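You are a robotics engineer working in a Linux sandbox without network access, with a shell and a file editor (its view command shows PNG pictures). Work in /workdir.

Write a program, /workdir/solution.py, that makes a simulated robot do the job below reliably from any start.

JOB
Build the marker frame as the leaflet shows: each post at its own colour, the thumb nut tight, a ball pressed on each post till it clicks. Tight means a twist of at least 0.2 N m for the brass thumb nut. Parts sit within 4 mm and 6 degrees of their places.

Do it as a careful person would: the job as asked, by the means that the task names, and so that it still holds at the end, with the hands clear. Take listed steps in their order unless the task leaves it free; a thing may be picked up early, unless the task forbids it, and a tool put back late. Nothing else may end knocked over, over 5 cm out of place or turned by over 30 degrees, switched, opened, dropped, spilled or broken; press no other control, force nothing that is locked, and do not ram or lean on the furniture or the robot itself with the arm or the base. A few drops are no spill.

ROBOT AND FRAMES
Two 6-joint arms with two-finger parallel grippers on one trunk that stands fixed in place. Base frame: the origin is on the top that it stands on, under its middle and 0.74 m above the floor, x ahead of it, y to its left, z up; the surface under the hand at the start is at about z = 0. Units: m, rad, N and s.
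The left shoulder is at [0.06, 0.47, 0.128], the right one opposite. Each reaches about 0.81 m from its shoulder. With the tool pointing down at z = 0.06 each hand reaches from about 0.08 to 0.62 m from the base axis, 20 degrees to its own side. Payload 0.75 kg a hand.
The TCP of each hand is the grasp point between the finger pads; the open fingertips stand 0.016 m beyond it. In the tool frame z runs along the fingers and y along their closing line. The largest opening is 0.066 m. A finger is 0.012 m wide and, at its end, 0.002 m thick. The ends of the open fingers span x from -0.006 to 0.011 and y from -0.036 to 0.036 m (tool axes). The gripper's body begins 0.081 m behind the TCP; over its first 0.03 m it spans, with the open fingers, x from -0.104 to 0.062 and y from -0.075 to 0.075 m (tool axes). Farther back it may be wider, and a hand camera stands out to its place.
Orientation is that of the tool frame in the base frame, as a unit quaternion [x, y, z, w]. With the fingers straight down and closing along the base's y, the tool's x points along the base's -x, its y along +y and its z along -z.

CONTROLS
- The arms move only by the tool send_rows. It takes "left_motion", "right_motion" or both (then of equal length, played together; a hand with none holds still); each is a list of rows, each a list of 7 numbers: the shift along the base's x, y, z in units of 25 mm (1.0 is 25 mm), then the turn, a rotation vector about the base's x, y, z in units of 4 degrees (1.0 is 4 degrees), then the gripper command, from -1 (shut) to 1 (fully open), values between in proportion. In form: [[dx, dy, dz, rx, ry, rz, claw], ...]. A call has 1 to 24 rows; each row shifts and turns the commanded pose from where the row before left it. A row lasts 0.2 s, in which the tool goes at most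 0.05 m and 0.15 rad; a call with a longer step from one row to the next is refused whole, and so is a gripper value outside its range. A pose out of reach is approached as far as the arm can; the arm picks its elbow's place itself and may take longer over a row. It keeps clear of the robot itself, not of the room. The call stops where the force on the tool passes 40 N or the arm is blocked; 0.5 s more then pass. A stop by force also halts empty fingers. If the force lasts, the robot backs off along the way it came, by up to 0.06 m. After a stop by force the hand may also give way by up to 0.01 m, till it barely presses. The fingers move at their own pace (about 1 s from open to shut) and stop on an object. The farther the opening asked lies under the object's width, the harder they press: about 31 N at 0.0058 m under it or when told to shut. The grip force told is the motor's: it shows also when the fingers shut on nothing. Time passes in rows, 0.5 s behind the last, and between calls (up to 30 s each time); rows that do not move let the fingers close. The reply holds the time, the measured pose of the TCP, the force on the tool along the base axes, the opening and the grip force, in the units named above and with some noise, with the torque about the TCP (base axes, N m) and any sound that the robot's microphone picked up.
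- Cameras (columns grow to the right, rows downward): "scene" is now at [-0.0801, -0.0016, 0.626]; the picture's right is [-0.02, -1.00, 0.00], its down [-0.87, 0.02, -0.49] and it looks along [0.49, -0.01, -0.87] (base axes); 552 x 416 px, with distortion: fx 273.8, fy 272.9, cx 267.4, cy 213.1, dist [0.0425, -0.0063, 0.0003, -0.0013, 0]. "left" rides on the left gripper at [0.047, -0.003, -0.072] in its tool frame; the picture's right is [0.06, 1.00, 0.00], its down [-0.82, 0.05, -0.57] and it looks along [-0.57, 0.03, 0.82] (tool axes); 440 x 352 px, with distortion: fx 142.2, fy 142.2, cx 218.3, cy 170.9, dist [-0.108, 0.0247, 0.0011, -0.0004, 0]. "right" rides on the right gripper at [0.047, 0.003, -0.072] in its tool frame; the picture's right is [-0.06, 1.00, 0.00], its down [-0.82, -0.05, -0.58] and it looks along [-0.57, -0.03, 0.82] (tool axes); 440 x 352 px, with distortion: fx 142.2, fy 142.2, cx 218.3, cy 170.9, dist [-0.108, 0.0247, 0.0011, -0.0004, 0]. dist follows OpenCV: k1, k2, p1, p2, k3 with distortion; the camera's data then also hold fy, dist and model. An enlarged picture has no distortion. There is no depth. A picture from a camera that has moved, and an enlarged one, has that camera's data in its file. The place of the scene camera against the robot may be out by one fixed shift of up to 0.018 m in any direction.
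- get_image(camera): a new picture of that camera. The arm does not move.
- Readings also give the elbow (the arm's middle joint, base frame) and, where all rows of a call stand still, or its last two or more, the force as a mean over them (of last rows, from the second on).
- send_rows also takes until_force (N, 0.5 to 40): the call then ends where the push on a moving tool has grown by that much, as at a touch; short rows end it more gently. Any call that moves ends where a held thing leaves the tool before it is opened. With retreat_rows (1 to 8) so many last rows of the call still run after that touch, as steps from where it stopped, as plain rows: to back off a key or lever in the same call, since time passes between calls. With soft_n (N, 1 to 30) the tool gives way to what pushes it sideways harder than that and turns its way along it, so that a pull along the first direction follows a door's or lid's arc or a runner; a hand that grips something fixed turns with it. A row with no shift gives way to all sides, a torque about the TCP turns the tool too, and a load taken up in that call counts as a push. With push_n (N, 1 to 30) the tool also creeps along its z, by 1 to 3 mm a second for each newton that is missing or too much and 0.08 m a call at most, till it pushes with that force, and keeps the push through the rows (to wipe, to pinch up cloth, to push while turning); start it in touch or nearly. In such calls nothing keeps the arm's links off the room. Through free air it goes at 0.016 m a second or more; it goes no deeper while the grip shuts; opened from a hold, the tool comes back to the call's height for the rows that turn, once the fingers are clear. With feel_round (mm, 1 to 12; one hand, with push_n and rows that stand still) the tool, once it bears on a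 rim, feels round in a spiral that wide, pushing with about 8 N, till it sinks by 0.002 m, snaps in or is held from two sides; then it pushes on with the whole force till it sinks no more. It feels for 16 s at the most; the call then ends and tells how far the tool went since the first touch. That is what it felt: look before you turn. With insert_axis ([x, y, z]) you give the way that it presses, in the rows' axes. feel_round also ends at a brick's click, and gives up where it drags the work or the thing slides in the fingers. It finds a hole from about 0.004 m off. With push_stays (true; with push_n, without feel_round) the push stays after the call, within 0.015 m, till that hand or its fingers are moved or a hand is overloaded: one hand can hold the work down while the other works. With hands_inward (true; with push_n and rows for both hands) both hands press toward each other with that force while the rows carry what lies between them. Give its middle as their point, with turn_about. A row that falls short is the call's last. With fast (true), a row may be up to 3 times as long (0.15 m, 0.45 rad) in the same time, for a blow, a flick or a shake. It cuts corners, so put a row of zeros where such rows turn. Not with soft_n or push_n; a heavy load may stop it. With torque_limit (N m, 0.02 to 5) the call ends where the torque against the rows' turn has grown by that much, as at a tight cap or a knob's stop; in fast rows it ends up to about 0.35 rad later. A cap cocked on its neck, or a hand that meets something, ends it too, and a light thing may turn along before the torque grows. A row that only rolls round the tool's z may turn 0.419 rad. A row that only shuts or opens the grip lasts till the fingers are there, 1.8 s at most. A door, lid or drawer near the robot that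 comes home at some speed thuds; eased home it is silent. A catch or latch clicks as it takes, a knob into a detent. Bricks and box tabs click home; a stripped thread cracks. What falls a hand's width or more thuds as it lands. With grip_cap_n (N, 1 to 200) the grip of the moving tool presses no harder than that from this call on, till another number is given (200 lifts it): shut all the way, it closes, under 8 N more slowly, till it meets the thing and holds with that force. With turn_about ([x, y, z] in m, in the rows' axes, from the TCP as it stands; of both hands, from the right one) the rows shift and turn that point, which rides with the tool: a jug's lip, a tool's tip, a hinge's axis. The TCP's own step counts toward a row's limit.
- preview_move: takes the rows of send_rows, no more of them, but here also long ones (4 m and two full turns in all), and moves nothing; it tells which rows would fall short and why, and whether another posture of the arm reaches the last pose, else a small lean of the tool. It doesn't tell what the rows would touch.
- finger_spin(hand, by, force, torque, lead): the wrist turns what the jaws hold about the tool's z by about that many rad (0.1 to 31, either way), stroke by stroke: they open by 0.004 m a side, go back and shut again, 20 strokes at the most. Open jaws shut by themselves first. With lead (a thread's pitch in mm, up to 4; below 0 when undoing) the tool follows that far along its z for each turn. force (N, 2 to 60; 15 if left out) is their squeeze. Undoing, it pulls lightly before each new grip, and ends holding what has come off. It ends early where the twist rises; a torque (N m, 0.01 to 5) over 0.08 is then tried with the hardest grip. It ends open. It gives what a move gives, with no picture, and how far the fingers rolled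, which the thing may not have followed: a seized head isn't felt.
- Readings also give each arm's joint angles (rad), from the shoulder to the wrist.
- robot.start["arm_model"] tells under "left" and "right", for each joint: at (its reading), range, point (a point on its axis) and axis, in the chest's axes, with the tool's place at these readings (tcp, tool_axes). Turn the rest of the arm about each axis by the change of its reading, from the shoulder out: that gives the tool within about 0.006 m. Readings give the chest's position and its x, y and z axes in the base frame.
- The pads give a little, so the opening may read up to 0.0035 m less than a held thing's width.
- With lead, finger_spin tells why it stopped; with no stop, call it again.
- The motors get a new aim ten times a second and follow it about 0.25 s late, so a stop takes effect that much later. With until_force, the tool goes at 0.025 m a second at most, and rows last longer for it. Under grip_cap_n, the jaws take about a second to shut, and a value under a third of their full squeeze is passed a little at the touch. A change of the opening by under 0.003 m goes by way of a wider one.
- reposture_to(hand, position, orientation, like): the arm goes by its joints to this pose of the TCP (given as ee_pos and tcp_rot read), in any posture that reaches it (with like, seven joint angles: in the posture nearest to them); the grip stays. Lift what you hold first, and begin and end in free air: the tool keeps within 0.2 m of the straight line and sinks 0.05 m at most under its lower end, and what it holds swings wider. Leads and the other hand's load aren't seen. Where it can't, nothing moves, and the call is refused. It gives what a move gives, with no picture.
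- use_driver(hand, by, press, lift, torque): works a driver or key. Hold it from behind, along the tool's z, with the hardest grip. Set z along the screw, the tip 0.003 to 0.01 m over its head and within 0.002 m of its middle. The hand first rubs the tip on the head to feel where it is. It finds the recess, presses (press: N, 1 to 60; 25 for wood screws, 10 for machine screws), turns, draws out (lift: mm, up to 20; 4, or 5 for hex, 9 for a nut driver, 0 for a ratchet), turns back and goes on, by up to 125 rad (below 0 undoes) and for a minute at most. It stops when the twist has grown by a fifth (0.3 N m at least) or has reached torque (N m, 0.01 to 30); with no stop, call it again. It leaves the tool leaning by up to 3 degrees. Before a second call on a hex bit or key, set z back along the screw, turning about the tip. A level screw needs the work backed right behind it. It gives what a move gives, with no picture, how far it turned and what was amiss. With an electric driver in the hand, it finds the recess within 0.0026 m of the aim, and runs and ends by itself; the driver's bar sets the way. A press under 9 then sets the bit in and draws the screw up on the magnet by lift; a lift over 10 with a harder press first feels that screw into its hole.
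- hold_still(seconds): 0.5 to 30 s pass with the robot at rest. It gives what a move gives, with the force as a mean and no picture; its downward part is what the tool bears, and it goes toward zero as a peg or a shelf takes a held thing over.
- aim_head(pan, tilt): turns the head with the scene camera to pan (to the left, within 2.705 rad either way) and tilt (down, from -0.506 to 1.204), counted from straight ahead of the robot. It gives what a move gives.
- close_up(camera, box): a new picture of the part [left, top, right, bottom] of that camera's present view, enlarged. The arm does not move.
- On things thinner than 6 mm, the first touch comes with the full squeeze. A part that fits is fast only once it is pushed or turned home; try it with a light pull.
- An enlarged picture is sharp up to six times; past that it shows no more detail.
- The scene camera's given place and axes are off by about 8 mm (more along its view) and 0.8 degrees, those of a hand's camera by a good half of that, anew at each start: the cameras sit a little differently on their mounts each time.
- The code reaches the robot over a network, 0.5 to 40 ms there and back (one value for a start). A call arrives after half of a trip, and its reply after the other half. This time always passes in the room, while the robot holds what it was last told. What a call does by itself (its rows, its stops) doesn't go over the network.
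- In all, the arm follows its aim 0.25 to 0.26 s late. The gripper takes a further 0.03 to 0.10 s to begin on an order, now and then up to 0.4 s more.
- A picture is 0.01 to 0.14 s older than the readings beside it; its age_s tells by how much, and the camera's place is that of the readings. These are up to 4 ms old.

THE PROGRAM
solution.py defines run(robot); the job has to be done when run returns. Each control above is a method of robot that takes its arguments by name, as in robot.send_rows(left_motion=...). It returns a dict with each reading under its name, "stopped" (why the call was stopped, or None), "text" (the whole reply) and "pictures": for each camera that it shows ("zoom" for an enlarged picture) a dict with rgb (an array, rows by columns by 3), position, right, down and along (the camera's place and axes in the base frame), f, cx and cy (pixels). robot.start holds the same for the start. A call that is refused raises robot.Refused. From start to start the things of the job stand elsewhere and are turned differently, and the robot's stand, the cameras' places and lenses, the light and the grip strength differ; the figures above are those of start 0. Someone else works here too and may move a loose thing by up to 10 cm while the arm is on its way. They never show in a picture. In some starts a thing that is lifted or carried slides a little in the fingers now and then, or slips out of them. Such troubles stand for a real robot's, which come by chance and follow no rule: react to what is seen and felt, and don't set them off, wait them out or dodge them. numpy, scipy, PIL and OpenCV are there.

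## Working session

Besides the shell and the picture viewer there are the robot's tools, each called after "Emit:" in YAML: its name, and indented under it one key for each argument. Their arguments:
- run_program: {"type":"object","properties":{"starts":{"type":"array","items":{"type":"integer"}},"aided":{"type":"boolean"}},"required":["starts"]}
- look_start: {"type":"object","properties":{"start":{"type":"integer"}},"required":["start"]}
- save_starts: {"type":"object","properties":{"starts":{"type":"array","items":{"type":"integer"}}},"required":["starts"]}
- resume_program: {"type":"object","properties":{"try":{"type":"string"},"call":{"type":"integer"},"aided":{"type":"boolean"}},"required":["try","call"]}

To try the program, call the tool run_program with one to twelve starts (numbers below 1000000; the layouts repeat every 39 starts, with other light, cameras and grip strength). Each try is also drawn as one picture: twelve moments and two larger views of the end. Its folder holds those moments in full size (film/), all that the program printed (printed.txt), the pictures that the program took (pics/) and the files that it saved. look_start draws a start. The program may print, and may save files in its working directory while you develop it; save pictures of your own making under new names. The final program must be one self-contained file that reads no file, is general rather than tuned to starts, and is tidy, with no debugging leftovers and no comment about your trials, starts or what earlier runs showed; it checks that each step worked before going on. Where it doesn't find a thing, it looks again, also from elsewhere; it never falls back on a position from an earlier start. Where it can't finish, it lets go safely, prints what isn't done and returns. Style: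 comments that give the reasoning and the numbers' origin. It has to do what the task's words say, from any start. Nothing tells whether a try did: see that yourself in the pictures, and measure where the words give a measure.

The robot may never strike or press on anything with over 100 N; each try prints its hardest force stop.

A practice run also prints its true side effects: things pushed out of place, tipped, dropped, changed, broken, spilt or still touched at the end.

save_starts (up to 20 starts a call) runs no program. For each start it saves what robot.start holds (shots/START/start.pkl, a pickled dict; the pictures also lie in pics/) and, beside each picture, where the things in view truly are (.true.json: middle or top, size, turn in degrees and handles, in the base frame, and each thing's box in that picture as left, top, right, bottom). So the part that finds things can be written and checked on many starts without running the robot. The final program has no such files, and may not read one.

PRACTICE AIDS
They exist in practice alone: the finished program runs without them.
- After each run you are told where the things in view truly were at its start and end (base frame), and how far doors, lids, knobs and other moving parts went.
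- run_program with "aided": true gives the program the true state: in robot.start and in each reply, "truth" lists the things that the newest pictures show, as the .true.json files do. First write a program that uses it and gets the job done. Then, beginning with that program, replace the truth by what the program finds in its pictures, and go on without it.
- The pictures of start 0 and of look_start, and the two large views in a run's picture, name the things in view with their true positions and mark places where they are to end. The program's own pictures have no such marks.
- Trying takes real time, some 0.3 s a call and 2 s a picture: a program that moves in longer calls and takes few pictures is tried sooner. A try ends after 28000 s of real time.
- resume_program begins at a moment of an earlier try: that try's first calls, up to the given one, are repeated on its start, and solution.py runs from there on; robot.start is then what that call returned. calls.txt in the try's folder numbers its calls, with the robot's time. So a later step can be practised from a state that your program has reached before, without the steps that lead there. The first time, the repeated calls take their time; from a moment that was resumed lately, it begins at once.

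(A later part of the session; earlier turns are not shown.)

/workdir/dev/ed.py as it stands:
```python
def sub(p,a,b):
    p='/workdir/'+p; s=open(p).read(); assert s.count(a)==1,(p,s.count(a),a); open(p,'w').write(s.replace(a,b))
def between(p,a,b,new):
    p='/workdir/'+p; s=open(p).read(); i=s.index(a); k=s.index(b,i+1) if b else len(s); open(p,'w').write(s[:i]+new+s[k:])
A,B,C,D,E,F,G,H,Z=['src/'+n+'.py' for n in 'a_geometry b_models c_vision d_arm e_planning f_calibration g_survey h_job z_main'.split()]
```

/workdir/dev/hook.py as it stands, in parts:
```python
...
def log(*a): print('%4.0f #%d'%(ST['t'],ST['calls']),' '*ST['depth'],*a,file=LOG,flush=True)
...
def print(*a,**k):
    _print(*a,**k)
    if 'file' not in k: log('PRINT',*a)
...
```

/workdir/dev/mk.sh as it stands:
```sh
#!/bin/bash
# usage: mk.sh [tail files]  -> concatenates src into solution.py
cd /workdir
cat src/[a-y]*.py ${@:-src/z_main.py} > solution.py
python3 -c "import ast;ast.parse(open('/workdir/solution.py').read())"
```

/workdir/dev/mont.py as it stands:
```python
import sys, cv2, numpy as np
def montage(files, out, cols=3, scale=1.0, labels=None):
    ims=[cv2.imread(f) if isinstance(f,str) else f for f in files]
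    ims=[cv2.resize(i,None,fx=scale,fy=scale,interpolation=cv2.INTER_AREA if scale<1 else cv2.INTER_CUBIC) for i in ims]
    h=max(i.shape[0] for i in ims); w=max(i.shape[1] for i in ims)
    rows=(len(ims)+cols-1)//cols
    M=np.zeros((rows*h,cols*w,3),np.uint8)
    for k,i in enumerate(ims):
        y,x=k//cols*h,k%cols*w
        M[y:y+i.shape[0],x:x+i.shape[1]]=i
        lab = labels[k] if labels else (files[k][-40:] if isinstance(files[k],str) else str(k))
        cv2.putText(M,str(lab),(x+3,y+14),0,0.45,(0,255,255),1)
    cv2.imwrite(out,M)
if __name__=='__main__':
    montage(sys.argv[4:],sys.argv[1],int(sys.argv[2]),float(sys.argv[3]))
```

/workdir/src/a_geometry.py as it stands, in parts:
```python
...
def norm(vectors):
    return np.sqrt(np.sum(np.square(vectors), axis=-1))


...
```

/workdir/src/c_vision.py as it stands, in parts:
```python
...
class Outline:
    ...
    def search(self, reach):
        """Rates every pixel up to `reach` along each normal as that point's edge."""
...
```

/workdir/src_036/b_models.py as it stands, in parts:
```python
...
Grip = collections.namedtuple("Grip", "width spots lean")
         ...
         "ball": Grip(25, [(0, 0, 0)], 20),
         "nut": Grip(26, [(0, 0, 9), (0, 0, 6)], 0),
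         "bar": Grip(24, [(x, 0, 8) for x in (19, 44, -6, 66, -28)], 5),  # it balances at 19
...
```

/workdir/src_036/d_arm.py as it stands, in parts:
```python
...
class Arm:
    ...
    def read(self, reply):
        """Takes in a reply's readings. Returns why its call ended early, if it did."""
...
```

```bash
cd /workdir; cat > dev/nh.py <<'EOF'
import re,glob,sys
rows=[]
for f in sorted(glob.glob('/workdir/runs/0[23]*_*/log.txt')):
    if '033_' in f: continue
    L=open(f).read().split('\n')
    for i,l in enumerate(L):
        m=re.search(r'held w ([\d.]+) ([\d.]+) (\[.*\])',l)
        if m and 'nut[' in L[i-1]:
            nxt=[re.sub(r'^ *\d+ #\d+ +','',x) for x in L[i+1:i+4]]
            w=next((re.search(r' w ([\d.]+)',x)[1] for x in L[i+1:] if 'torque_limit' in x),None)
            rows.append((float(m[2]),f[14:-8],m[1],w,m[3],' | '.join(re.sub(r'check_hold nut\[.*?\] |n \d+| o\d+','',x)[:50] for x in (nxt[0],nxt[2]))))
for r in sorted(rows): print(*r)
EOF
python3 dev/nh.py; python3 dev/mont.py view/m.png 3 0.8 runs/035_start120/o173*.jpg runs/036_start125/o121*.jpg runs/038_start150/o119*.jpg
```

```text
19.9 035_start131 25.0 0.0246 [ 1.5 -0.1 -3.6  0.9 -0.5  0.7] same sup 0.53  | t95 sup 0.59  [-3.6  0.4 -0.1  0.4  0.9 -1.2]
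20.2 035_start131 24.6 0.0246 [ 0.6  0.2 -0.   1.7  1.  -0. ] same sup 0.69  | t1 sup 0.79  [-0.3 -0.1 -0.  -1.3  2.6  0. ]
20.2 035_start131 24.6 0.0246 [-1.  -0.  -0.4  0.  -0.   0.1] same sup 0.68  | t18 sup 0.74  [-0.4 -0.1  0.1  0.2  3.2  0.1]
20.5 032_start17 24.8 0.025 [ 0.1  0.2  0.1  0.2 -2.1  0.1] same sup 0.75  | survey plate[333 126   0] t0 tray[ 320 -116    0] 
20.6 038_start159 24.8 0.0246 [-0.4 -0.3 -0.6  2.7  0.9  0.6] same sup 0.75  | t0 sup 0.76  [0.  0.  0.3 0.4 0.1 0. ]
20.7 036_start132 25.0 0.0245 [0.3 0.  1.1 0.  0.3 0. ] same sup 0.78  | t3 sup 0.87  [ 0.6  0.2  0.   0.7 -2.1  0. ]
20.8 034_start102 24.9 0.0249 [ 0.1  0.   0.5  0.  -0.2 -0. ] same sup 0.78  | sight_seat plate[206 244   1] t0 sup 0.78  [ 1.4 -
21.0 032_start17 25.0 0.025 [-0.5  0.1 -0.3 -0.6  1.2 -0. ] same sup 0.89  | sight_seat plate[333 126   0] t0 sup 0.81  [ 0.  -
21.0 038_start159 24.8 0.0246 [ 0.5  0.1  0.6 -2.   3.2  0. ] same sup 0.76  | t5 sup 0.80  [ 0.   0.1 -0.   1.  -0.4 -0. ]
21.0 038_start168 24.6 0.0244 [ 0.1 -0.3 -0.1 -0.1  0.  -0. ] same sup 0.75  | t3 sup 0.85  [ 0.2 -0.  -0.3 -1.6 -2.1  0. ]
21.1 038_start168 24.4 0.0244 [-0.4  0.1 -0.4 -0.   0.2  0. ] same sup 0.69  | t3 sup 0.76  [-0.3  0.  -0.3 -1.6  1.8  0.1]
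21.4 036_start132 25.0 0.0245 [-0.5 -0.  -0.5  0.  -0.1 -0. ] same sup 0.87  | t3 sup 0.90  [-0.3 -0.  -0.4 -0.6  2.   0.1]
22.0 038_start154 24.7 0.0252 [ 0.1  0.2 -1.  -0.  -0.2 -0. ] same sup 0.71  | t5 sup 0.83  [-0.3 -0.  -0.4 -2.1  3.6  0. ]
22.1 038_start154 25.0 0.0252 [ 0.3  0.1 -0.7 -2.   1.2 -0. ] same sup 0.79  | t2 sup 0.82  [ 0.1  0.2 -0.1  1.  -2.1  0. ]
22.2 028_start79 25.0 0.025 [-0.6 -0.  -1.1 -0.   0.   0. ] same sup 0.86  | sight_seat plate[220  33   0] t1 sup 0.80  [ 0.3 -
22.7 032_start22 24.6 0.0246 [ 2.1  0.1 -2.1  1.7 -1.2  0.4] same sup 0.71  | survey plate[350  33   0] t0 tray[ 278 -269    0] 
23.1 032_start22 24.6 0.0246 [ 0.2 -0.   0.9  0.3  1.9  0. ] same sup 0.69  | sight_seat plate[349  34  -1] t0 sup 0.78  [-0.6  
23.4 024_start60 24.4 0.0244 [-1.5  0.   1.6 -0.5  0.  -0. ] same sup 0.92  | sight_seat plate[261  66   0] t0 sup 0.78  [-0.9  
23.7 024_start53 24.8 0.0245 [ 1.2 -0.  -1.9  0.7 -4.5  0.5] same sup 0.49  | survey plate[347 129   0] t0 tray[ 296 -169    0] 
23.9 024_start60 24.4 0.0244 [ 0.5 -0.  -0.9  0.5 -0.1 -0.1] same sup 0.16  | survey plate[261  66   0] t0 tray[ 351 -144    0] 
24.0 024_start53 24.5 0.0245 [-0.3 -0.2  0.9  0.6  0.4  1. ] same sup 0.80  | survey plate[347 129   0] t0 tray[ 296 -169    0] 
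24.2 024_start53 25.2 0.0245 [-0.7  0.5 -0.3 -1.2  2.   0. ] same sup 0.77  | sight_seat plate[349 130   0] t1 sup 0.80  [ 2.2  
24.6 032_start81 24.8 0.0246 [-0.5  0.  -0.2  0.  -0.   0. ] same sup 0.72  | sight_seat plate[339  67   0] t1 sup 0.80  [ 0.1 -
25.4 034_start109 25.0 0.0247 [ 1.6 -0.2  1.2 -0.  -0.1  0. ] same sup 0.81  | sight_seat plate[179  12   1] t1 sup 0.79  [ 2.2 -
25.5 032_start81 24.8 0.0246 [-1.8 -0.1  1.8 -0.2 -4.1 -0.1] same sup 0.77  | survey plate[339  67   0] t0 tray[ 301 -166    0] 
25.5 034_start106 24.9 0.0252 [-0.1 -0.1  0.2 -1.3  1.4 -0. ] same sup 0.84  | sight_seat plate[253   8   1] t1 sup 0.82  [ 0.5  
26.0 034_start106 24.9 0.0252 [ 0.7 -0.5 -2.1  0.6 -5.1  0.3] same sup 0.73  | survey plate[253   8   0] t0 tray[ 286 -226    0] 
26.1 032_start18 24.8 0.0244 [-0.4 -0.   0.5 -0.  -0.1 -0. ] same sup 0.96  | sight_seat plate[191  12   1] t1 sup 0.81  [0.4 0.
26.3 034_start109 25.0 0.0247 [-0.5  0.3  0.6 -2.  -1.7 -0.9] same sup 0.77  | survey plate[176  12   0] t0 tray[ 268 -232    0] 
26.6 036_start118 24.5 0.0243 [ 0.5  0.  -0.4 -0.5  1.6  0. ] same sup 0.80  | t4 sup 0.91  [-0.5 -0.3 -0.4 -0.2  1.9  0.1]
26.8 034_start107 25.1 0.0251 [-0.5 -0.2 -0.7  1.9  1.3  0. ] same sup 0.81  | sight_seat plate[329  74  -1] t0 sup 0.84  [ 0.6  
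27.0 032_start25 24.6 None [-0.7  0.2 -1.1  0.  -6.9  0. ] same sup 0.69  | 
27.0 034_start103 24.6 0.0246 [-0.6 -0.1 -0.7  0.4  0.9  0.1] same sup 0.78  | survey plate[347  42   0] t0 tray[ 292 -259    0] 
27.0 036_start121 24.2 0.0246 [ 0.3  0.3  0.9 -1.8  1.7  0. ] same sup 0.82  | t2 sup 0.80  [-0.1  0.1 -0.1  0.8  0.6 -0. ]
27.1 034_start103 24.8 0.0246 [-0.2  0.  -0.6  0.  -0.1 -0. ] same sup 0.86  | sight_seat plate[348  42   0] t0 sup 0.80  [ 0.5  
27.2 032_start28 24.8 0.0245 [-0.8 -0.2  1.2  0.4 -1.3  0.2] same sup 0.60  | survey plate[252   9   0] t0 tray[ 285 -226    0] 
27.2 034_start107 25.1 0.0251 [-0.6 -0.3  0.3  3.5 -0.1  0.6] same sup 0.78  | survey plate[328  72   0] t0 tray[ 294 -189    0] 
27.5 032_start28 24.8 0.0245 [-0.7 -0.  -0.5  0.   2.1  0. ] same sup 0.88  | sight_seat plate[253   9   0] t0 sup 0.82  [ 0.2  
27.5 036_start121 24.6 0.0246 [-1.8 -0.   0.   0.1 -0.3  0. ] same sup 0.73  | t0 sup 0.78  [-0.5  0.   0.5  0.6  0.3 -0. ]
28.1 036_start128 25.0 0.025 [ 0.6 -0.  -0.2 -0.  -0.1 -0. ] same sup 0.85  | t1 sup 0.87  [ 0.  -0.  -0.4  0.6 -0.7 -0. ]
28.8 034_start110 24.4 0.0249 [-0.3 -0.3  0.   2.4  0.3  0.5] same sup 0.76  | survey plate[273 129   0] t0 tray[ 288 -127    0] 
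28.9 034_start110 24.9 0.0249 [ 0.5  0.2 -0.  -1.9  1.5  0. ] same sup 0.82  | sight_seat plate[273 129   0] t0 sup 0.81  [ 0.1 -
29.3 028_start84 24.3 0.0243 [-0.9 -0.3 -0.3  0.  -1.9  0. ] same sup 0.85  | sight_seat plate[222  28   1] t1 sup 0.83  [ 1.3  
29.4 038_start170 24.8 0.025 [-0.8 -0.2 -1.   1.3 -1.2  2. ] same sup 0.64  | t18 sup 0.66  [-0.4  0.3  0.   3.   3.6  1.1]
29.7 028_start86 24.8 0.0243 [-0.7 -0.  -1.4  0.1  0.  -0. ] same sup 0.92  | sight_seat plate[275  22  -1] t1 sup 0.80  [-1.4 -
29.8 038_start177 24.3 0.0243 [-1.1 -0.  -0.1  0.  -0.1  0. ] same sup 0.86  | t2 sup 0.89  [ 0.1 -0.1  0.1 -0.4 -0.8 -0. ]
29.8 038_start177 24.3 0.0243 [0.4 0.  0.5 0.  0.2 0. ] same sup 0.73  | t1 sup 0.81  [ 0.6 -0.3  0.7 -0.   1.2 -0. ]
29.9 035_start116 24.1 0.0243 [-0.2 -0.  -0.8  0.  -0.1 -0. ] same sup 0.86  | t1 sup 0.94  [-0.5 -0.8 -0.2 -1.3 -0.2  0. ]
29.9 038_start170 24.7 0.025 [-1.  -0.   2.1 -0.  -0.  -0. ] same sup 0.52  | t98 sup 0.59  [ 2.  -1.   0.7 -0.2 -1.8 -2.8]
30.3 038_start170 24.8 0.025 [ 0.1  0.  -1.3 -0.  -0.1  0. ] same sup 0.88  | t2 sup 0.82  [-0.3 -0.1 -0.3 -1.   1.1  0.1]
30.8 034_start104 24.0 0.0244 [-0.6 -0.5 -0.8  0.8  0.5  0. ] same sup 0.77  | sight_seat plate[269 245  -1] t1 sup 0.80  [-1.6  
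30.9 024_start71 24.8 0.0251 [-1.1  0.1  0.2 -0.9  1.6 -0. ] same sup 0.82  | sight_seat plate[273 128   0] t0 sup 0.77  [ 0.1 -
31.0 035_start136 24.1 0.0243 [-0.3  0.  -0.2 -0.  -0.   0. ] same sup 0.09  | t1 sup 0.96  [ 0.2  0.3 -3.4  2.8 -2.1  0. ]
31.1 034_start104 24.4 0.0244 [ 0.1 -0.2  0.8  2.3 -0.6  0.5] same sup 0.72  | survey plate[270 245   0] t0 tray[265 -24   0] t0 
31.1 036_start123 24.1 0.0243 [-0.2 -0.2 -0.2  0.   0.1  0. ] same sup 0.85  | t3 sup 0.86  [ 0.   0.2  0.2  0.8  0.2 -0. ]
31.3 032_start23 24.8 0.0244 [ 0.7  0.5 -0.8 -4.1 -0.1 -0.9] same sup 0.59  | survey plate[178 130   0] t0 tray[ 228 -176    0] 
31.4 032_start23 24.6 0.0244 [-1.1  0.  -2.1 -0.  -0.1  0. ] same sup 0.69  | sight_seat plate[176 132  -2] t1 sup 0.79  [-2.2  
31.8 024_start71 24.5 0.0251 [-1.2 -0.1  0.2  0.9  2.6  0.2] same sup 0.84  | survey plate[273 129   0] t0 tray[ 287 -127    0] 
32.0 028_start97 24.8 0.0248 [ 0.4 -0.1  0.1 -0.3 -0.3  0. ] same sup 0.88  | sight_seat plate[188  18   0] t0 sup 0.79  [ 0.4 -
32.4 024_start39 24.9 0.0249 [-0.7 -0.1  0.7  1.3  1.4 -0. ] same sup 0.85  | sight_seat plate[308  37   0] t0 sup 0.76  [0.9 1.
32.4 032_start29 24.9 0.0244 [ 0.8  0.1 -0.  -1.5  3.5 -0. ] same sup 0.71  | survey plate[328  73   0] t0 tray[ 294 -189    0] 
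32.4 036_start125 24.5 0.0248 [-0.5 -0.1  1.2  0.7  0.1  0. ] {} F [3.9, 0.8, 1.8] T [-0.11, 0.22, -0.01] w 0.0  | survey plate[277  22   0] t0 tray[ 277 -227    0] 
32.5 038_start158 24.3 0.025 [-0.7 -0.1 -0.7 -0.1  1.4  0.2] same sup 0.71  | t89 sup 0.72  [-0.1 -0.   0.1 -0.3 -0.1  0.3]
32.6 036_start117 24.8 0.0248 [-0.3 -0.  -0.6  0.   0.  -0. ] same sup 0.87  | t2 sup 0.89  [ 0.1  0.  -0.   0.3 -0.7 -0. ]
32.7 024_start65 24.4 0.0241 [-0.6 -0.3 -1.4 -0.6  0.7  0. ] same sup 0.83  | sight_seat plate[269 246  -1] t1 sup 0.81  [-1.9  
32.7 035_start120 24.6 None [-0.4 -0.1 -1.2  1.   1.1  0.2] same sup 0.70  | t2 sup 0.71  [-0.1  0.   0.7  2.3  0.1 -0. ]
32.7 036_start126 24.8 0.0242 [-1.  -0.  -0.1  0.  -0.3  0. ] same sup 0.79  | t1 sup 0.80  [-0.  -0.2  0.3 -0.2  0.3 -0. ]
32.8 024_start65 24.6 0.0241 [ 0.4 -0.1 -0.   1.5  1.7  0.3] same sup 0.74  | survey plate[271 245   0] t0 tray[266 -21   0] t0 
32.8 028_start85 24.8 0.0243 [-1.  -0.2 -0.8 -0.4 -0.5 -0. ] same sup 0.88  | sight_seat plate[230  10   0] t0 sup 0.79  [ 0.8  
32.8 028_start88 24.8 0.0245 [-2.8 -0.2 -1.   0.4 -0.5  0. ] same sup 0.92  | sight_seat plate[300  -9  -1] t1 sup 0.81  [ 0.8 -
32.8 028_start93 24.6 0.0244 [ 0.2  0.  -0.2 -0.3  0.6  0. ] same sup 0.93  | sight_seat plate[187  84   0] t0 sup 0.79  [ 0.3 -
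32.8 032_start29 24.9 0.0244 [ 0.2 -0.1  0.7 -1.2  1.  -0. ] same sup 0.82  | sight_seat plate[329  73  -1] t0 sup 0.77  [ 1.   
32.8 035_start114 24.4 0.0244 [-0.7  0.  -0.5  0.   0.4 -0. ] same sup 0.89  | t1 sup 0.91  [ 0.1 -0.1 -0.2  0.3 -0.7 -0. ]
32.8 038_start175 24.2 0.0242 [ 0.1  0.   0.1 -1.3  2.6 -0. ] same sup 0.75  | t1 sup 0.76  [-0.2 -0.3 -0.1 -1.2  1.6  0. ]
32.9 024_start41 24.1 0.0248 [-0.1 -0.1 -0.9 -0.  -0.   0.1] same sup 0.71  | survey plate[289  46   0] t0 tray[ 269 -211    0] 
32.9 024_start51 24.8 0.0248 [ 0.8  0.2  0.5 -1.1  1.6 -0. ] same sup 0.78  | sight_seat plate[290 237   0] t1 sup 0.80  [ 0.5  
32.9 024_start72 24.2 0.0242 [-1.  -0.4 -1.2  0.5 -0.2  0. ] same sup 0.82  | sight_seat plate[300 -21   1] t1 sup 0.81  [ 1.3 -
32.9 032_start16 24.8 0.0242 [-0.8  0.2  0.4 -0.8 -0.8  0. ] same sup 0.83  | sight_seat plate[174 108   1] t1 sup 0.81  [-0.6 -
32.9 032_start82 24.3 0.0243 [ 1.3  0.7  0.1 -2.5 -0.6 -1.2] same sup 0.85  | survey plate[383  34   0] t0 tray[ 341 -214    0] 
32.9 036_start122 24.4 0.0244 [-0.6  0.1  0.3 -0.  -0.1  0. ] same sup 0.94  | t2 sup 0.94  [-0.1 -0.2 -0.3 -0.1 -0.2  0. ]
32.9 036_start126 24.8 0.0242 [-0.9  0.1 -0.1  0.  -0.1 -0. ] same sup 0.80  | t1 sup 0.81  [ 0.2 -0.3  0.2 -0.5 -1.2 -0. ]
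32.9 038_start158 24.9 0.025 [-0.9 -0.1  0.1 -0.  -0.2 -0. ] same sup 0.79  | t3 sup 0.82  [-0.3 -0.  -0.1 -0.5  1.2  0.1]
33.0 024_start63 24.8 0.0243 [-0.7  0.4 -1.7  0.   0.5 -0. ] same sup 0.72  | sight_seat plate[207 244   0] t1 sup 0.79  [ 1.6  
33.0 028_start89 24.2 0.0242 [-0.6 -0.1 -0.3  0.8  2.1 -0. ] same sup 0.81  | sight_seat plate[341  -3   0] t1 sup 0.80  [ 1.4  
33.0 032_start16 24.8 0.0242 [-0.4  0.  -0.3 -0.4  2.4 -0.1] same sup 0.78  | survey plate[174 109   0] t0 tray[ 307 -160    0] 
33.0 034_start101 24.3 0.0242 [-0.6 -0.  -1.  -1.5 -0.7 -0. ] same sup 0.70  | sight_seat plate[176 132  -2] t1 sup 0.86  [-1.8  
33.0 035_start120 24.6 None [-0.2 -0.   1.4 -1.9  1.9 -0. ] {} F [-0.4, -2.1, 2.1] T [0.09, -0.05, -0.01] w 0. | survey plate[339  67   0] t0 tray[ 300 -164    0] 
33.0 038_start153 24.6 0.0243 [-0.1  0.2 -0.2 -0.6  2.   0. ] same sup 0.86  | t2 sup 0.85  [-0.3 -0.2 -0.2 -0.5  1.7  0. ]
33.0 038_start158 24.3 0.025 [-0.   0.1  0.3  0.1  0.3 -0.2] same sup 0.78  | t20 sup 0.83  [-1.2 -0.5 -0.1 -0.3  1.9  0.1]
33.1 024_start41 24.8 0.0248 [-0.5  0.4 -0.2 -2.1  0.5 -0. ] same sup 0.74  | sight_seat plate[289  46  -1] t0 sup 0.77  [-0.3  
33.1 028_start83 24.6 0.0245 [-0.8  0.1 -0.4  0.5 -0.2 -0. ] same sup 0.89  | sight_seat plate[250  34  -1] t0 sup 0.81  [-0.5 -
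33.1 032_start27 24.4 0.0244 [ 0.   0.1 -0.5 -0.3  1.6  0. ] same sup 0.83  | sight_seat plate[319  18  -1] t1 sup 0.80  [-0.5 -
33.1 038_start152 24.8 0.0248 [-0.6 -0.3 -0.2 -0.   0.1  0. ] {} F [-1.5, -7.2, -1.7] T [0.15, 0.05, 0.03] w 0.0 | t1 sup 0.89  [-0.1  0.  -0.2 -0.   0.  -0. ]
33.2 024_start51 24.4 0.0248 [ 1.2 -0.2 -0.8  1.4 10.1  0.3] same sup 0.70  | survey plate[289 237   0] t0 tray[335  -2   0] t0 
33.2 024_start69 24.8 0.0248 [ 0.9 -0.  -0.5  0.   0.1 -0. ] same sup 0.86  | sight_seat plate[199  10   0] t0 sup 0.81  [ 0.2 -
33.2 034_start100 24.8 0.0241 [ 0.5 -0.1 -1.6  2.4 -0.3  0.6] same sup 0.60  | survey plate[349  33   0] t0 tray[ 278 -269    0] 
33.2 034_start101 24.8 0.0242 [-0.1  0.1 -0.3  0.8 -3.9  0.2] same sup 0.64  | survey plate[178 129   0] t0 tray[ 230 -175    0] 
33.2 034_start108 24.9 0.0249 [-1.1  0.  -1.2 -0.  -0.2 -0. ] same sup 0.89  | sight_seat plate[199  10   0] t0 sup 0.84  [ 0.1  
33.2 034_start111 24.6 0.0243 [-0.1 -0.4  1.4  0.9 -0.1 -0. ] same sup 0.80  | sight_seat plate[344 -18   1] t1 sup 0.77  [ 1.2  
33.2 035_start112 24.1 0.0248 [ 1.  -0.4  0.4  2.6  5.4 -0. ] same sup 0.82  | t5 sup 0.86  [ 0.5  0.8 -0.7  4.1 -2.  -0. ]
33.2 035_start147 24.8 0.025 [-0.4 -0.3  0.3  0.  -0.2 -0. ] same sup 0.87  | t1 sup 0.86  [ 0.  -0.1 -0.1 -0.2 -0.5  0. ]
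33.2 036_start124 24.7 0.0242 [-0.3 -0.3  0.5  0.   0.   0. ] same sup 0.71  | t2 sup 0.70  [ 0.1  0.4  0.6  0.6  0.1 -0. ]
33.2 036_start130 24.8 0.0244 [-0.9 -0.  -0.3  0.7 -1.1  0. ] same sup 0.86  | t4 sup 0.87  [ 0.2  0.2  0.3  1.  -0.8 -0. ]
33.2 038_start151 24.0 0.024 [ 0.3 -0.2  3.5 -0.   0.6  0. ] same sup 0.93  | t1 sup 0.94  [-0.  -0.  -0.1  0.3  0.1 -0. ]
33.3 035_start111 24.6 0.0243 [ 0.8 -0.3 -1.3  1.3  5.1  0. ] same sup 0.57  | t2 sup 0.78  [-0.6 -1.1 -0.7 -6.1  3.7  0.2]
33.3 035_start113 24.9 0.0249 [ 0.   0.  -0.4 -0.  -0.2  0. ] same sup 0.80  | t1 sup 0.82  [-0.3 -0.2  0.2  0.6  0.4  0. ]
33.4 028_start93 24.6 0.0244 [ 1.1  0.5 -0.  -1.6  1.4 -0.7] same sup 0.81  | survey plate[187  84   0] t0 tray[ 236 -177    0] 
33.4 035_start113 24.9 0.0249 [ 0.3  0.  -0.2  0.  -0.1 -0. ] same sup 0.88  | t2 sup 0.91  [-0.1  0.4  0.5 -0.6  1.1 -0. ]
33.4 036_start125 24.8 0.0248 [ 0.1  0.   0.7 -0.  -0.2  0. ] same sup 0.82  | t1 sup 0.89  [-0.5 -0.4  0.4  0.8 -0.2 -0. ]
33.4 036_start127 24.9 0.0249 [-0.2 -0.1 -0.1  0.  -0.1  0. ] same sup 0.83  | t3 sup 0.83  [ 0.1 -0.1  0.1 -0.5 -0.9  0.1]
33.5 032_start82 24.3 0.0243 [ 0.1  0.2  0.5 -2.1  1.   0. ] same sup 0.84  | sight_seat plate[385  33   1] t0 sup 0.77  [ 1.2 -
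33.5 035_start112 24.8 0.0248 [-0.2 -0.2 -1.4 -0.3  1.  -0. ] same sup 0.84  | t3 sup 0.84  [-0.   0.   0.1  0.5  0.5 -0. ]
33.5 035_start113 24.9 0.0249 [0.6 0.  0.8 0.  0.2 0. ] same sup 0.69  | t3 sup 0.84  [-0.3  0.3  0.8 -1.4  2.2  0.1]
33.6 028_start91 24.9 0.0244 [ 0.3 -0.1 -0.2  1.5  1.9 -0. ] same sup 0.79  | sight_seat plate[277   0   0] t0 sup 0.80  [ 0.5  
33.6 038_start150 24.8 None [ 0.4 -0.1  0.3 -1.3  1.8 -0. ] {} F [-2.6, -3.6, -2.7] T [0.2, -0.11, -0.01] w 0. | {} F [0.5, 1.6, 2.6] T [-0.12, 0.18, -0.06] w 0.0 
33.6 038_start155 25.0 0.025 [-0.4  0.  -0.6  0.   0.2 -0. ] same sup 0.87  | t1 sup 0.91  [-0.2 -0.3 -0.5 -0.6 -0.   0. ]
33.7 034_start100 24.8 0.0241 [-0.2 -0.2 -0.5  0.9  1.5  0. ] same sup 0.65  | sight_seat plate[348  34  -1] t0 sup 0.74  [-0.6  
```

View /workdir/view/m.png

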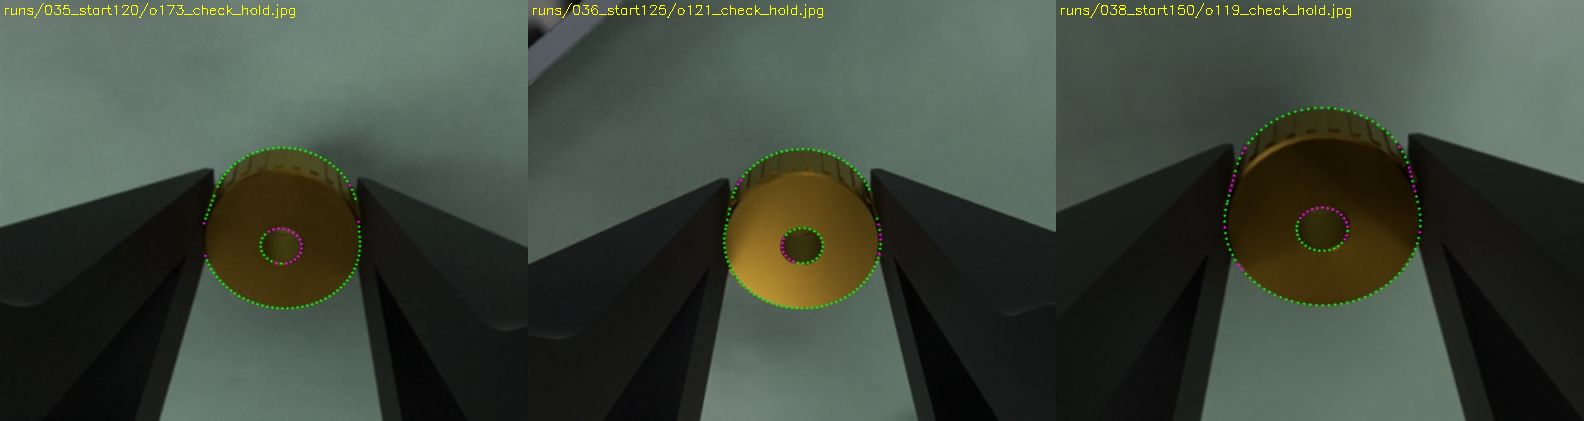

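```bash
cd /workdir; grep -n "{} F" runs/03[4-8]_*/log.txt | grep -v "snap'" | cut -c1-230; echo; grep -B6 -A8 "F \[-1.5, -7.2, -1.7\]" runs/038_start152/log.txt | cut -c1-200; diff <(cat src_032/e_planning.py) src/e_planning.py | grep -A12 -B3 "def travel\|def raised\|def sweep" | head -40
```

```text
runs/034_start105/log.txt:213: 663 #558  {} F [-0.5, 6.6, -4.4] T [0.22, -0.01, 0.0] w 0.034 ["right hand out of reach, approached as far as the arm can: row 3 (row 3: the arm would meet the robot's body; short by 0.018 m and 0.0 
runs/034_start105/log.txt:215: 663 #559  {} F [0.0, 5.0, -3.5] T [0.21, -0.01, -0.01] w 0.034 ["right hand out of reach, approached as far as the arm can: row 1 (row 1: the arm would meet the robot's body; short by 0.021 m and 0.0
runs/034_start105/log.txt:217: 664 #560  {} F [0.6, 6.4, -3.1] T [0.2, 0.0, 0.05] w 0.034 ["right hand out of reach, approached as far as the arm can: row 1 (row 1: the arm would meet the robot's body; short by 0.021 m and 0.0 rad
runs/034_start105/log.txt:219: 665 #561  {} F [0.5, 5.4, -3.3] T [0.22, -0.01, 0.03] w 0.034 ["right hand out of reach, approached as far as the arm can: row 1 (row 1: the arm would meet the robot's body; short by 0.02 m and 0.0 r
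runs/034_start105/log.txt:221: 666 #562  {} F [0.4, 4.7, -3.8] T [0.19, 0.0, 0.02] w 0.034 ["right hand out of reach, approached as far as the arm can: row 1 (row 1: the arm would meet the robot's body; short by 0.021 m and 0.0 ra
runs/034_start105/log.txt:223: 666 #563  {} F [0.2, 5.3, -3.7] T [0.17, 0.03, -0.01] w 0.034 ["right hand out of reach, approached as far as the arm can: row 1 (row 1: the arm would meet the robot's body; short by 0.021 m and 0.0 
runs/034_start105/log.txt:225: 667 #564  {} F [-0.4, 4.4, -3.5] T [0.16, 0.02, 0.02] w 0.034 ["right hand out of reach, approached as far as the arm can: row 1 (row 1: the arm would meet the robot's body; short by 0.02 m and 0.0 r
runs/034_start105/log.txt:227: 668 #565  {} F [0.1, 3.9, -2.6] T [0.2, -0.04, 0.03] w 0.034 ["right hand out of reach, approached as far as the arm can: row 1 (row 1: the arm would meet the robot's body; short by 0.021 m and 0.0 r
runs/034_start105/log.txt:229: 669 #566  {} F [-0.4, 3.7, -3.1] T [0.17, 0.02, -0.02] w 0.034 ["right hand out of reach, approached as far as the arm can: row 1 (row 1: the arm would meet the robot's body; short by 0.021 m and 0.0
runs/034_start105/log.txt:231: 670 #567  {} F [-1.3, 3.1, -3.0] T [0.16, 0.0, 0.02] w 0.034 ["right hand out of reach, approached as far as the arm can: row 1 (row 1: the arm would meet the robot's body; short by 0.021 m and 0.0 r
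runs/034_start105/log.txt:233: 670 #568  {} F [0.8, 3.4, -3.0] T [0.13, 0.01, 0.02] w 0.034 ["right hand out of reach, approached as far as the arm can: row 1 (row 1: the arm would meet the robot's body; short by 0.021 m and 0.0 r
runs/034_start111/log.txt:171: 720 #453  {} F [-4.1, 4.5, -1.0] T [-0.09, 0.03, 0.02] w 0.0224 ['stopped in row 2 (left hand): the force on the tool passed its limit at 40 N (the readings are from after the stop); the commanded po
runs/035_start111/log.txt:444:1213 #1123  {} F [-1.1, 1.1, 5.9] T [-0.24, -0.01, -0.11] w 0.0227 ["right hand out of reach, approached as far as the arm can: row 7 (row 7: the arm can't take that pose from this posture; short by 0
runs/035_start114/log.txt:242: 868 #671  {} F [-1.3, -5.3, 0.5] T [0.16, 0.03, 0.01] w 0.0352 ['heard: thud']
runs/035_start114/log.txt:463:1622 #1236  {} F [-0.8, 8.5, 1.7] T [-0.1, -0.11, -0.11] w 0.0226 ['heard: thud']
runs/035_start120/log.txt:352: 993 #935  {} F [-0.4, -2.1, 2.1] T [0.09, -0.05, -0.01] w 0.0 ['stopped in row 8 (left hand): the held thing left the tool; the commanded pose is now the measured one']
runs/035_start120/log.txt:358:1050 #958  {} F [0.0, -5.2, 3.3] T [-0.05, 0.12, 0.18] w 0.0397 ["right hand out of reach, approached as far as the arm can: row 2 (row 2: the arm would meet the robot's body; short by 0.004 m and 0.0
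runs/035_start120/log.txt:363:1342 #1109  {} F [0.1, 0.1, 3.2] T [-0.17, 0.01, 0.1] w 0.0397 ["right hand out of reach, approached as far as the arm can: row 16 (row 16: the arm would meet the robot's body; short by 0.006 m and 0.
runs/035_start120/log.txt:368:1378 #1129  {} F [0.0, 1.8, 2.2] T [-0.18, 0.02, 0.1] w 0.0397 ["right hand out of reach, approached as far as the arm can: row 16 (row 16: the arm would meet the robot's body; short by 0.003 m and 0.
runs/035_start120/log.txt:373:1421 #1149  {} F [0.2, 0.4, 4.0] T [-0.11, 0.1, 0.18] w 0.0397 ["right hand out of reach, approached as far as the arm can: row 14 (row 14: the arm would meet the robot's body; short by 0.003 m and 0.
runs/035_start120/log.txt:378:1720 #1299  {} F [0.3, 0.0, 3.4] T [-0.17, 0.02, 0.1] w 0.0397 ["right hand out of reach, approached as far as the arm can: row 16 (row 16: the arm would meet the robot's body; short by 0.009 m and 0.
runs/035_start120/log.txt:383:1766 #1319  {} F [1.7, 0.7, 2.6] T [-0.07, 0.12, 0.19] w 0.0397 ["right hand out of reach, approached as far as the arm can: row 14 (row 14: the arm would meet the robot's body; short by 0.008 m and 0
runs/035_start120/log.txt:388:1813 #1340  {} F [1.1, 0.1, 3.4] T [-0.2, -0.01, 0.12] w 0.0397 ["right hand out of reach, approached as far as the arm can: row 16 (row 16: the arm would meet the robot's body; short by 0.008 m and 0
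runs/036_start125/log.txt:245: 781 #706  {} F [3.9, 0.8, 1.8] T [-0.11, 0.22, -0.01] w 0.0 ['stopped in row 10 (right hand): the held thing left the tool; the commanded pose is now the measured one']
runs/038_start150/log.txt:238: 718 #609  {} F [-2.6, -3.6, -2.7] T [0.2, -0.11, -0.01] w 0.0 ['heard: thud']
runs/038_start150/log.txt:240: 719 #610  {} F [0.5, 1.6, 2.6] T [-0.12, 0.18, -0.06] w 0.0 ['stopped in row 1 (right hand): the held thing left the tool; the commanded pose is now the measured one']
runs/038_start150/log.txt:242: 723 #611  {} F [2.3, 0.4, 2.1] T [0.01, 0.18, -0.03] w 0.0 ['heard: thud, thud, thud']
runs/038_start152/log.txt:240: 735 #673  {} F [-1.5, -7.2, -1.7] T [0.15, 0.05, 0.03] w 0.0248 ['right hand out of reach, approached as far as the arm can: row 8 (row 8: the arm is stretched; short by 0.003 m and 0.367 rad)']
runs/038_start154/log.txt:220: 689 #592  {} F [7.1, 7.2, -1.5] T [-0.08, 0.18, -0.04] w 0.0 ['stopped in row 8 (right hand): the held thing left the tool; the commanded pose is now the measured one']
runs/038_start177/log.txt:218: 662 #645  {} F [0.4, 2.1, 2.8] T [0.14, 0.14, 0.03] w 0.0378 ["left hand out of reach, approached as far as the arm can: row 4 (row 4: the arm would meet the robot's body; short by 0.004 m and 0.0 ra

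 718 #660  take nut[ 245 -346    1] t1 sup 0.90 n 189 [ 0.3 -0.4 -0.8  0.1 -0.2 -0. ] o117
 718 #660  same sup 0.91 n 107
 724 #668  same sup 0.83 n 104
 724 #668  check_hold nut[ 246 -346   26] t1 sup 0.89 n 112 [-0.1 -0.2 -0.5 -0.  -0.   0. ] o118
 724 #668  check_hold nut[ 246 -346   26] t1 sup 0.85 n 107 [-0.1 -0.2 -0.5  0.  -0.5 -0. ] o119
 724 #668  held w 24.8 33.1 [-0.6 -0.3 -0.2 -0.   0.1  0. ]
 735 #673  {} F [-1.5, -7.2, -1.7] T [0.15, 0.05, 0.03] w 0.0248 ['right hand out of reach, approached as far as the arm can: row 8 (row 8: the arm is stretched; short by 0.003 m and 0.367 rad)']
 736 #676  same sup 0.90 n 105
 736 #676  check_hold nut[208  59 158] t1 sup 0.89 n 104 [-0.1  0.  -0.2 -0.   0.  -0. ] o120
 736 #676  check_hold nut[208  59 157] t1 sup 0.90 n 105 [-0.3 -0.2 -0.3 -0.8  0.3 -0. ] o121
 736 #676  sight_seat plate[212  70   0] t0 sup 0.83 n 590 [ 0.6 -0.4 -0.3 -0.2 -0.3  0.1] o122
 736 #676  measure_skew bar[212  69  84] t0 sup 0.89 n 90 [ 0.  -0.5  0.5  0.1  0.  -0.2] o123
 736 #676  skew 0.0
 741 #682  sight_seat plate[212  70   0] t0 sup 0.85 n 579 [-0.6  0.3  0.2  0.   0.2 -0.2] o124
 741 #682  measure_skew bar[211  70  84] t0 sup 0.99 n 97 [-0.  -0.5  0.5  0.1 -0.  -0.2] o125
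```

```bash
cd /workdir; cat > dev/sl.py <<'EOF'
import re,glob
import numpy as np
for f in sorted(glob.glob('/workdir/runs/0[23]*_*/log.txt')):
    if '033_' in f or int(f[14:17])<24: continue
    L=open(f).read().split('\n'); ev=[]
    for i,l in enumerate(L):
        m=re.search(r'same sup ([\d.]+)',l)
        if m and float(m[1])<0.4 and 'check_hold' in L[i+1]:
            k=re.search(r'check_hold (\w+)\[.*?\] t\d+ sup ([\d.]+) n \d+ \[(.*?)\]',L[i+1])
            v=np.array(k[3].replace('-',' -').split(),float)
            if np.linalg.norm(v[:3])>2: ev.append('%s%s z%.1f'%(k[1],'@lift' if any('held w' in x for x in L[i+2:i+4]) else '',v[2]))
        m=re.search(r'lost the (\w+)',l)
        if m: ev.append('LOST '+m[1])
    if ev: print(f[14:-8],ev)
EOF
python3 dev/sl.py
```

```text
024_start39 ['ball@lift z2.6']
024_start41 ['level@lift z2.7']
024_start48 ['ball z-7.8', 'ball z-2.6', 'ball z-0.9', 'ball z-4.8', 'ball z-2.0', 'ball z-3.3', 'ball z-2.2', 'ball z-3.7', 'ball z6.4', 'ball z4.4', 'ball z2.6']
024_start51 ['ball@lift z2.0', 'ball@lift z-3.0']
024_start53 ['bar z-5.9', 'bar z-5.0', 'bar z-8.0', 'bar z-6.0', 'bar z-0.9', 'bar z4.7', 'bar z3.5']
024_start60 ['bar z4.5', 'nut z-2.7']
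024_start63 ['level z-2.2', 'ball@lift z2.3', 'ball z4.9']
024_start69 ['ball@lift z-5.0']
024_start71 ['level z4.9', 'ball z-4.7', 'ball z3.4']
032_start18 ['blue@lift z-0.8']
032_start23 ['ball z3.6', 'ball z3.1', 'ball@lift z2.5']
032_start25 ['bar z5.2', 'nut@lift z0.9']
032_start28 ['level z-8.9', 'level@lift z1.2', 'red z-0.6']
032_start29 ['ball@lift z3.2']
032_start82 ['ball@lift z1.1']
034_start100 ['yellow@lift z0.9', 'ball@lift z2.9']
034_start105 ['ball z2.0', 'ball z3.7']
034_start107 ['ball@lift z2.1']
034_start110 ['level@lift z2.9', 'ball@lift z2.4']
034_start111 ['level z-1.4', 'ball@lift z4.6']
035_start105 ['ball z7.4', 'ball z3.6']
035_start115 ['ball z2.1', 'ball z5.7']
035_start120 ['level z-6.7', 'LOST nut']
035_start131 ['nut@lift z1.9']
035_start136 ['nut z-3.9']
036_start121 ['level@lift z-1.7']
036_start125 ['LOST nut']
036_start126 ['bar z-6.9', 'ball@lift z3.7']
036_start128 ['ball@lift z2.0']
038_start150 ['LOST nut']
038_start154 ['LOST bar']
038_start155 ['level@lift z1.5']
038_start168 ['ball@lift z1.0']
038_start170 ['ball@lift z1.8']
038_start177 ['ball@lift z2.2']
```

```bash
cd /workdir; cp -r src src_038; cat dev/p6.py; (timeout 560 python3 dev/p6.py > /tmp/p6_old.txt 2>&1 &) ; sleep 5; cd dev; python3 - <<'EOF'
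from ed import *
sub(B,'"nut": Grip(26, [(0, 0, 9), (0, 0, 6)], 0),','"nut": Grip(26, [(0, 0, 8), (0, 0, 6)], 0),')
EOF
cd ..; timeout 560 python3 dev/p6.py > /tmp/p6_new.txt 2>&1; paste /tmp/p6_old.txt /tmp/p6_new.txt | column -t -s$'\t' | cut -c1-200
```

```text
from lib import *
import multiprocessing as mp
cv2.setNumThreads(1)
def one(s):
    j=restore('/workdir/runs/024_start41/s0090.pkl'); T=j.table; T.boards=[]; T.clutter*=0; T.loose=[]
    for a in j.arms: a.limits=Arm(a.robot,a.side).limits
    for t in truth(s):
        k=NAMES.get(t['name'])
        if k=='plate': T.plate=pose([*t['centre'][:2],0],rot(EZ*t['yaw']*DEG))
        elif k:
            g=part(k,pose(turn=rot(EZ*t['yaw']*DEG)@rot(EY*t['tilt']*DEG*(k!='bar')))); T.loose.append(g.at(shifted(g.frame,t['centre']-mid(g))))
    out=[]; t0=time.time()
    for step in j.steps:
        for k in range(5):
            try: m=j.plan(step)
            except Exception as e: out.append('FAIL '+step.kind+repr(e)[:40]); break
            if m.cost>4: out.append('%s%s%.0f/%.0f%s'%(step.kind[:3],m.arm.side[0].upper(),m.cost,np.arctan2(-m.held.axis[0],-m.held.axis[2])/DEG,'>' if m.rest is not None else ''))
            T.loose.remove(m.thing)
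            if m.rest is None: break
            T.loose.append(settled(m.thing.at(m.rest)))
        T.built.append(step)
    return '%d %.0fs '%(s,time.time()-t0)+' '.join(out)
with mp.Pool(2) as p:
    for r in p.imap(one,list(map(int,sys.argv[1:])) or range(39)): print(r)bash: column: command not found
```

```bash
cd /workdir; sleep 20; wc -l /tmp/p6_*.txt; diff <(cut -d' ' -f1,3- /tmp/p6_old.txt) <(cut -d' ' -f1,3- /tmp/p6_new.txt); grep FAIL /tmp/p6_new.txt; cat /tmp/p6_new.txt | cut -c1-140
```

```text
  39 /tmp/p6_new.txt
  39 /tmp/p6_old.txt
  78 total
3c3
< 2 nutR15/78>
---
> 2 nutR16/78>
5c5
< 4 levL4/-12 barR4/-25 nutR11/-25>
---
> 4 levL4/-12 barR4/-25 nutR11/-12>
13c13
< 12 nutR9/12>
---
> 12 nutR9/-0>
15c15
< 14 barR9/-38 nutR22/142> nutR11/-58>
---
> 14 barR9/-38 nutR22/142> nutR12/-58>
17,18c17,18
< 16 nutR11/-12>
< 17 barR6/22 nutR9/-12>
---
> 16 nutR11/-0>
> 17 barR6/22 nutR9/-0>
30c30
< 29 levL4/-12 barR8/-38 nutR9/-12>
---
> 29 levL4/-12 barR8/-38 nutR9/-0>
0 24s barR6/-12 nutR11/-12>
1 13s 
2 29s nutR16/78>
3 37s levL9/-12 nutR11/-12> yelL5/-12
4 27s levL4/-12 barR4/-25 nutR11/-12>
5 15s nutR4/-0
6 14s 
7 13s 
8 14s barR6/-12
9 28s barR10/-0> nutR11/-12> yelL13/-12
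10 12s 
11 12s nutR4/-0
12 25s nutR9/-0>
13 12s 
14 132s barR9/-38 nutR22/142> nutR12/-58>
15 23s nutR12/-25>
16 27s nutR11/-0>
17 30s barR6/22 nutR9/-0>
18 13s 
19 99s levL20/155> levL10/45 nutR12/-25> balR13/119>
20 14s barL5/-12 nutR4/-0
21 26s barL7/22 nutR11/-12>
22 26s barR6/22 nutR10/-12>
23 26s levL4/-25 barR4/22 nutR11/-12>
24 16s barL7/-25
25 27s barR5/-25 nutR10/-12>
26 33s levL14/-25 nutR11/-12>
27 15s nutR6/-0
28 22s nutR12/-25>
29 27s levL4/-12 barR8/-38 nutR9/-0>
30 18s balR17/146> balL7/62
31 20s nutR17/-25>
32 31s barR9/-25 nutR9/-0>
33 13s nutR5/-0
34 12s 
35 21s nutR11/-12>
36 13s barL11/-0 nutR4/-0
37 22s barR11/-12> nutR11/-12>
38 9s 
```

```bash
cd /workdir; dev/mk.sh; wc -l solution.py; grep -n "open(\|pickle\|truth\|import " solution.py; tail -12 solution.py; python3 - <<'EOF'
import ast,re,collections
s=open('/workdir/solution.py').read(); t=ast.parse(s)
names=[n.name for n in ast.walk(t) if isinstance(n,(ast.FunctionDef,ast.ClassDef))]
names+=[x.id for n in t.body if isinstance(n,ast.Assign) for tg in n.targets for x in ast.walk(tg) if isinstance(x,ast.Name)]
print('unused:',[n for n in set(names) if len(re.findall(r'\b'+n+r'\b',s))<2])
EOF
md5sum solution.py
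```

```text
2106 solution.py
18:import collections
19:import contextlib
20:import copy
21:import functools
22:import itertools
24:import cv2
25:import numpy as np
26:from scipy.optimize import least_squares
27:from scipy.spatial.transform import Rotation
                break
            except self.troubles as why:
                print(f"Setback: {why}")
        print("Not done: " + "; ".join(self.undone()) if self.undone() else "The marker frame is built.")


def run(robot):
    job = Job(robot)
    try:
        job.build()
    finally:
        job.wind_up()
unused: []
e510e7708d509b7b893a22243c284aaa  solution.py
```

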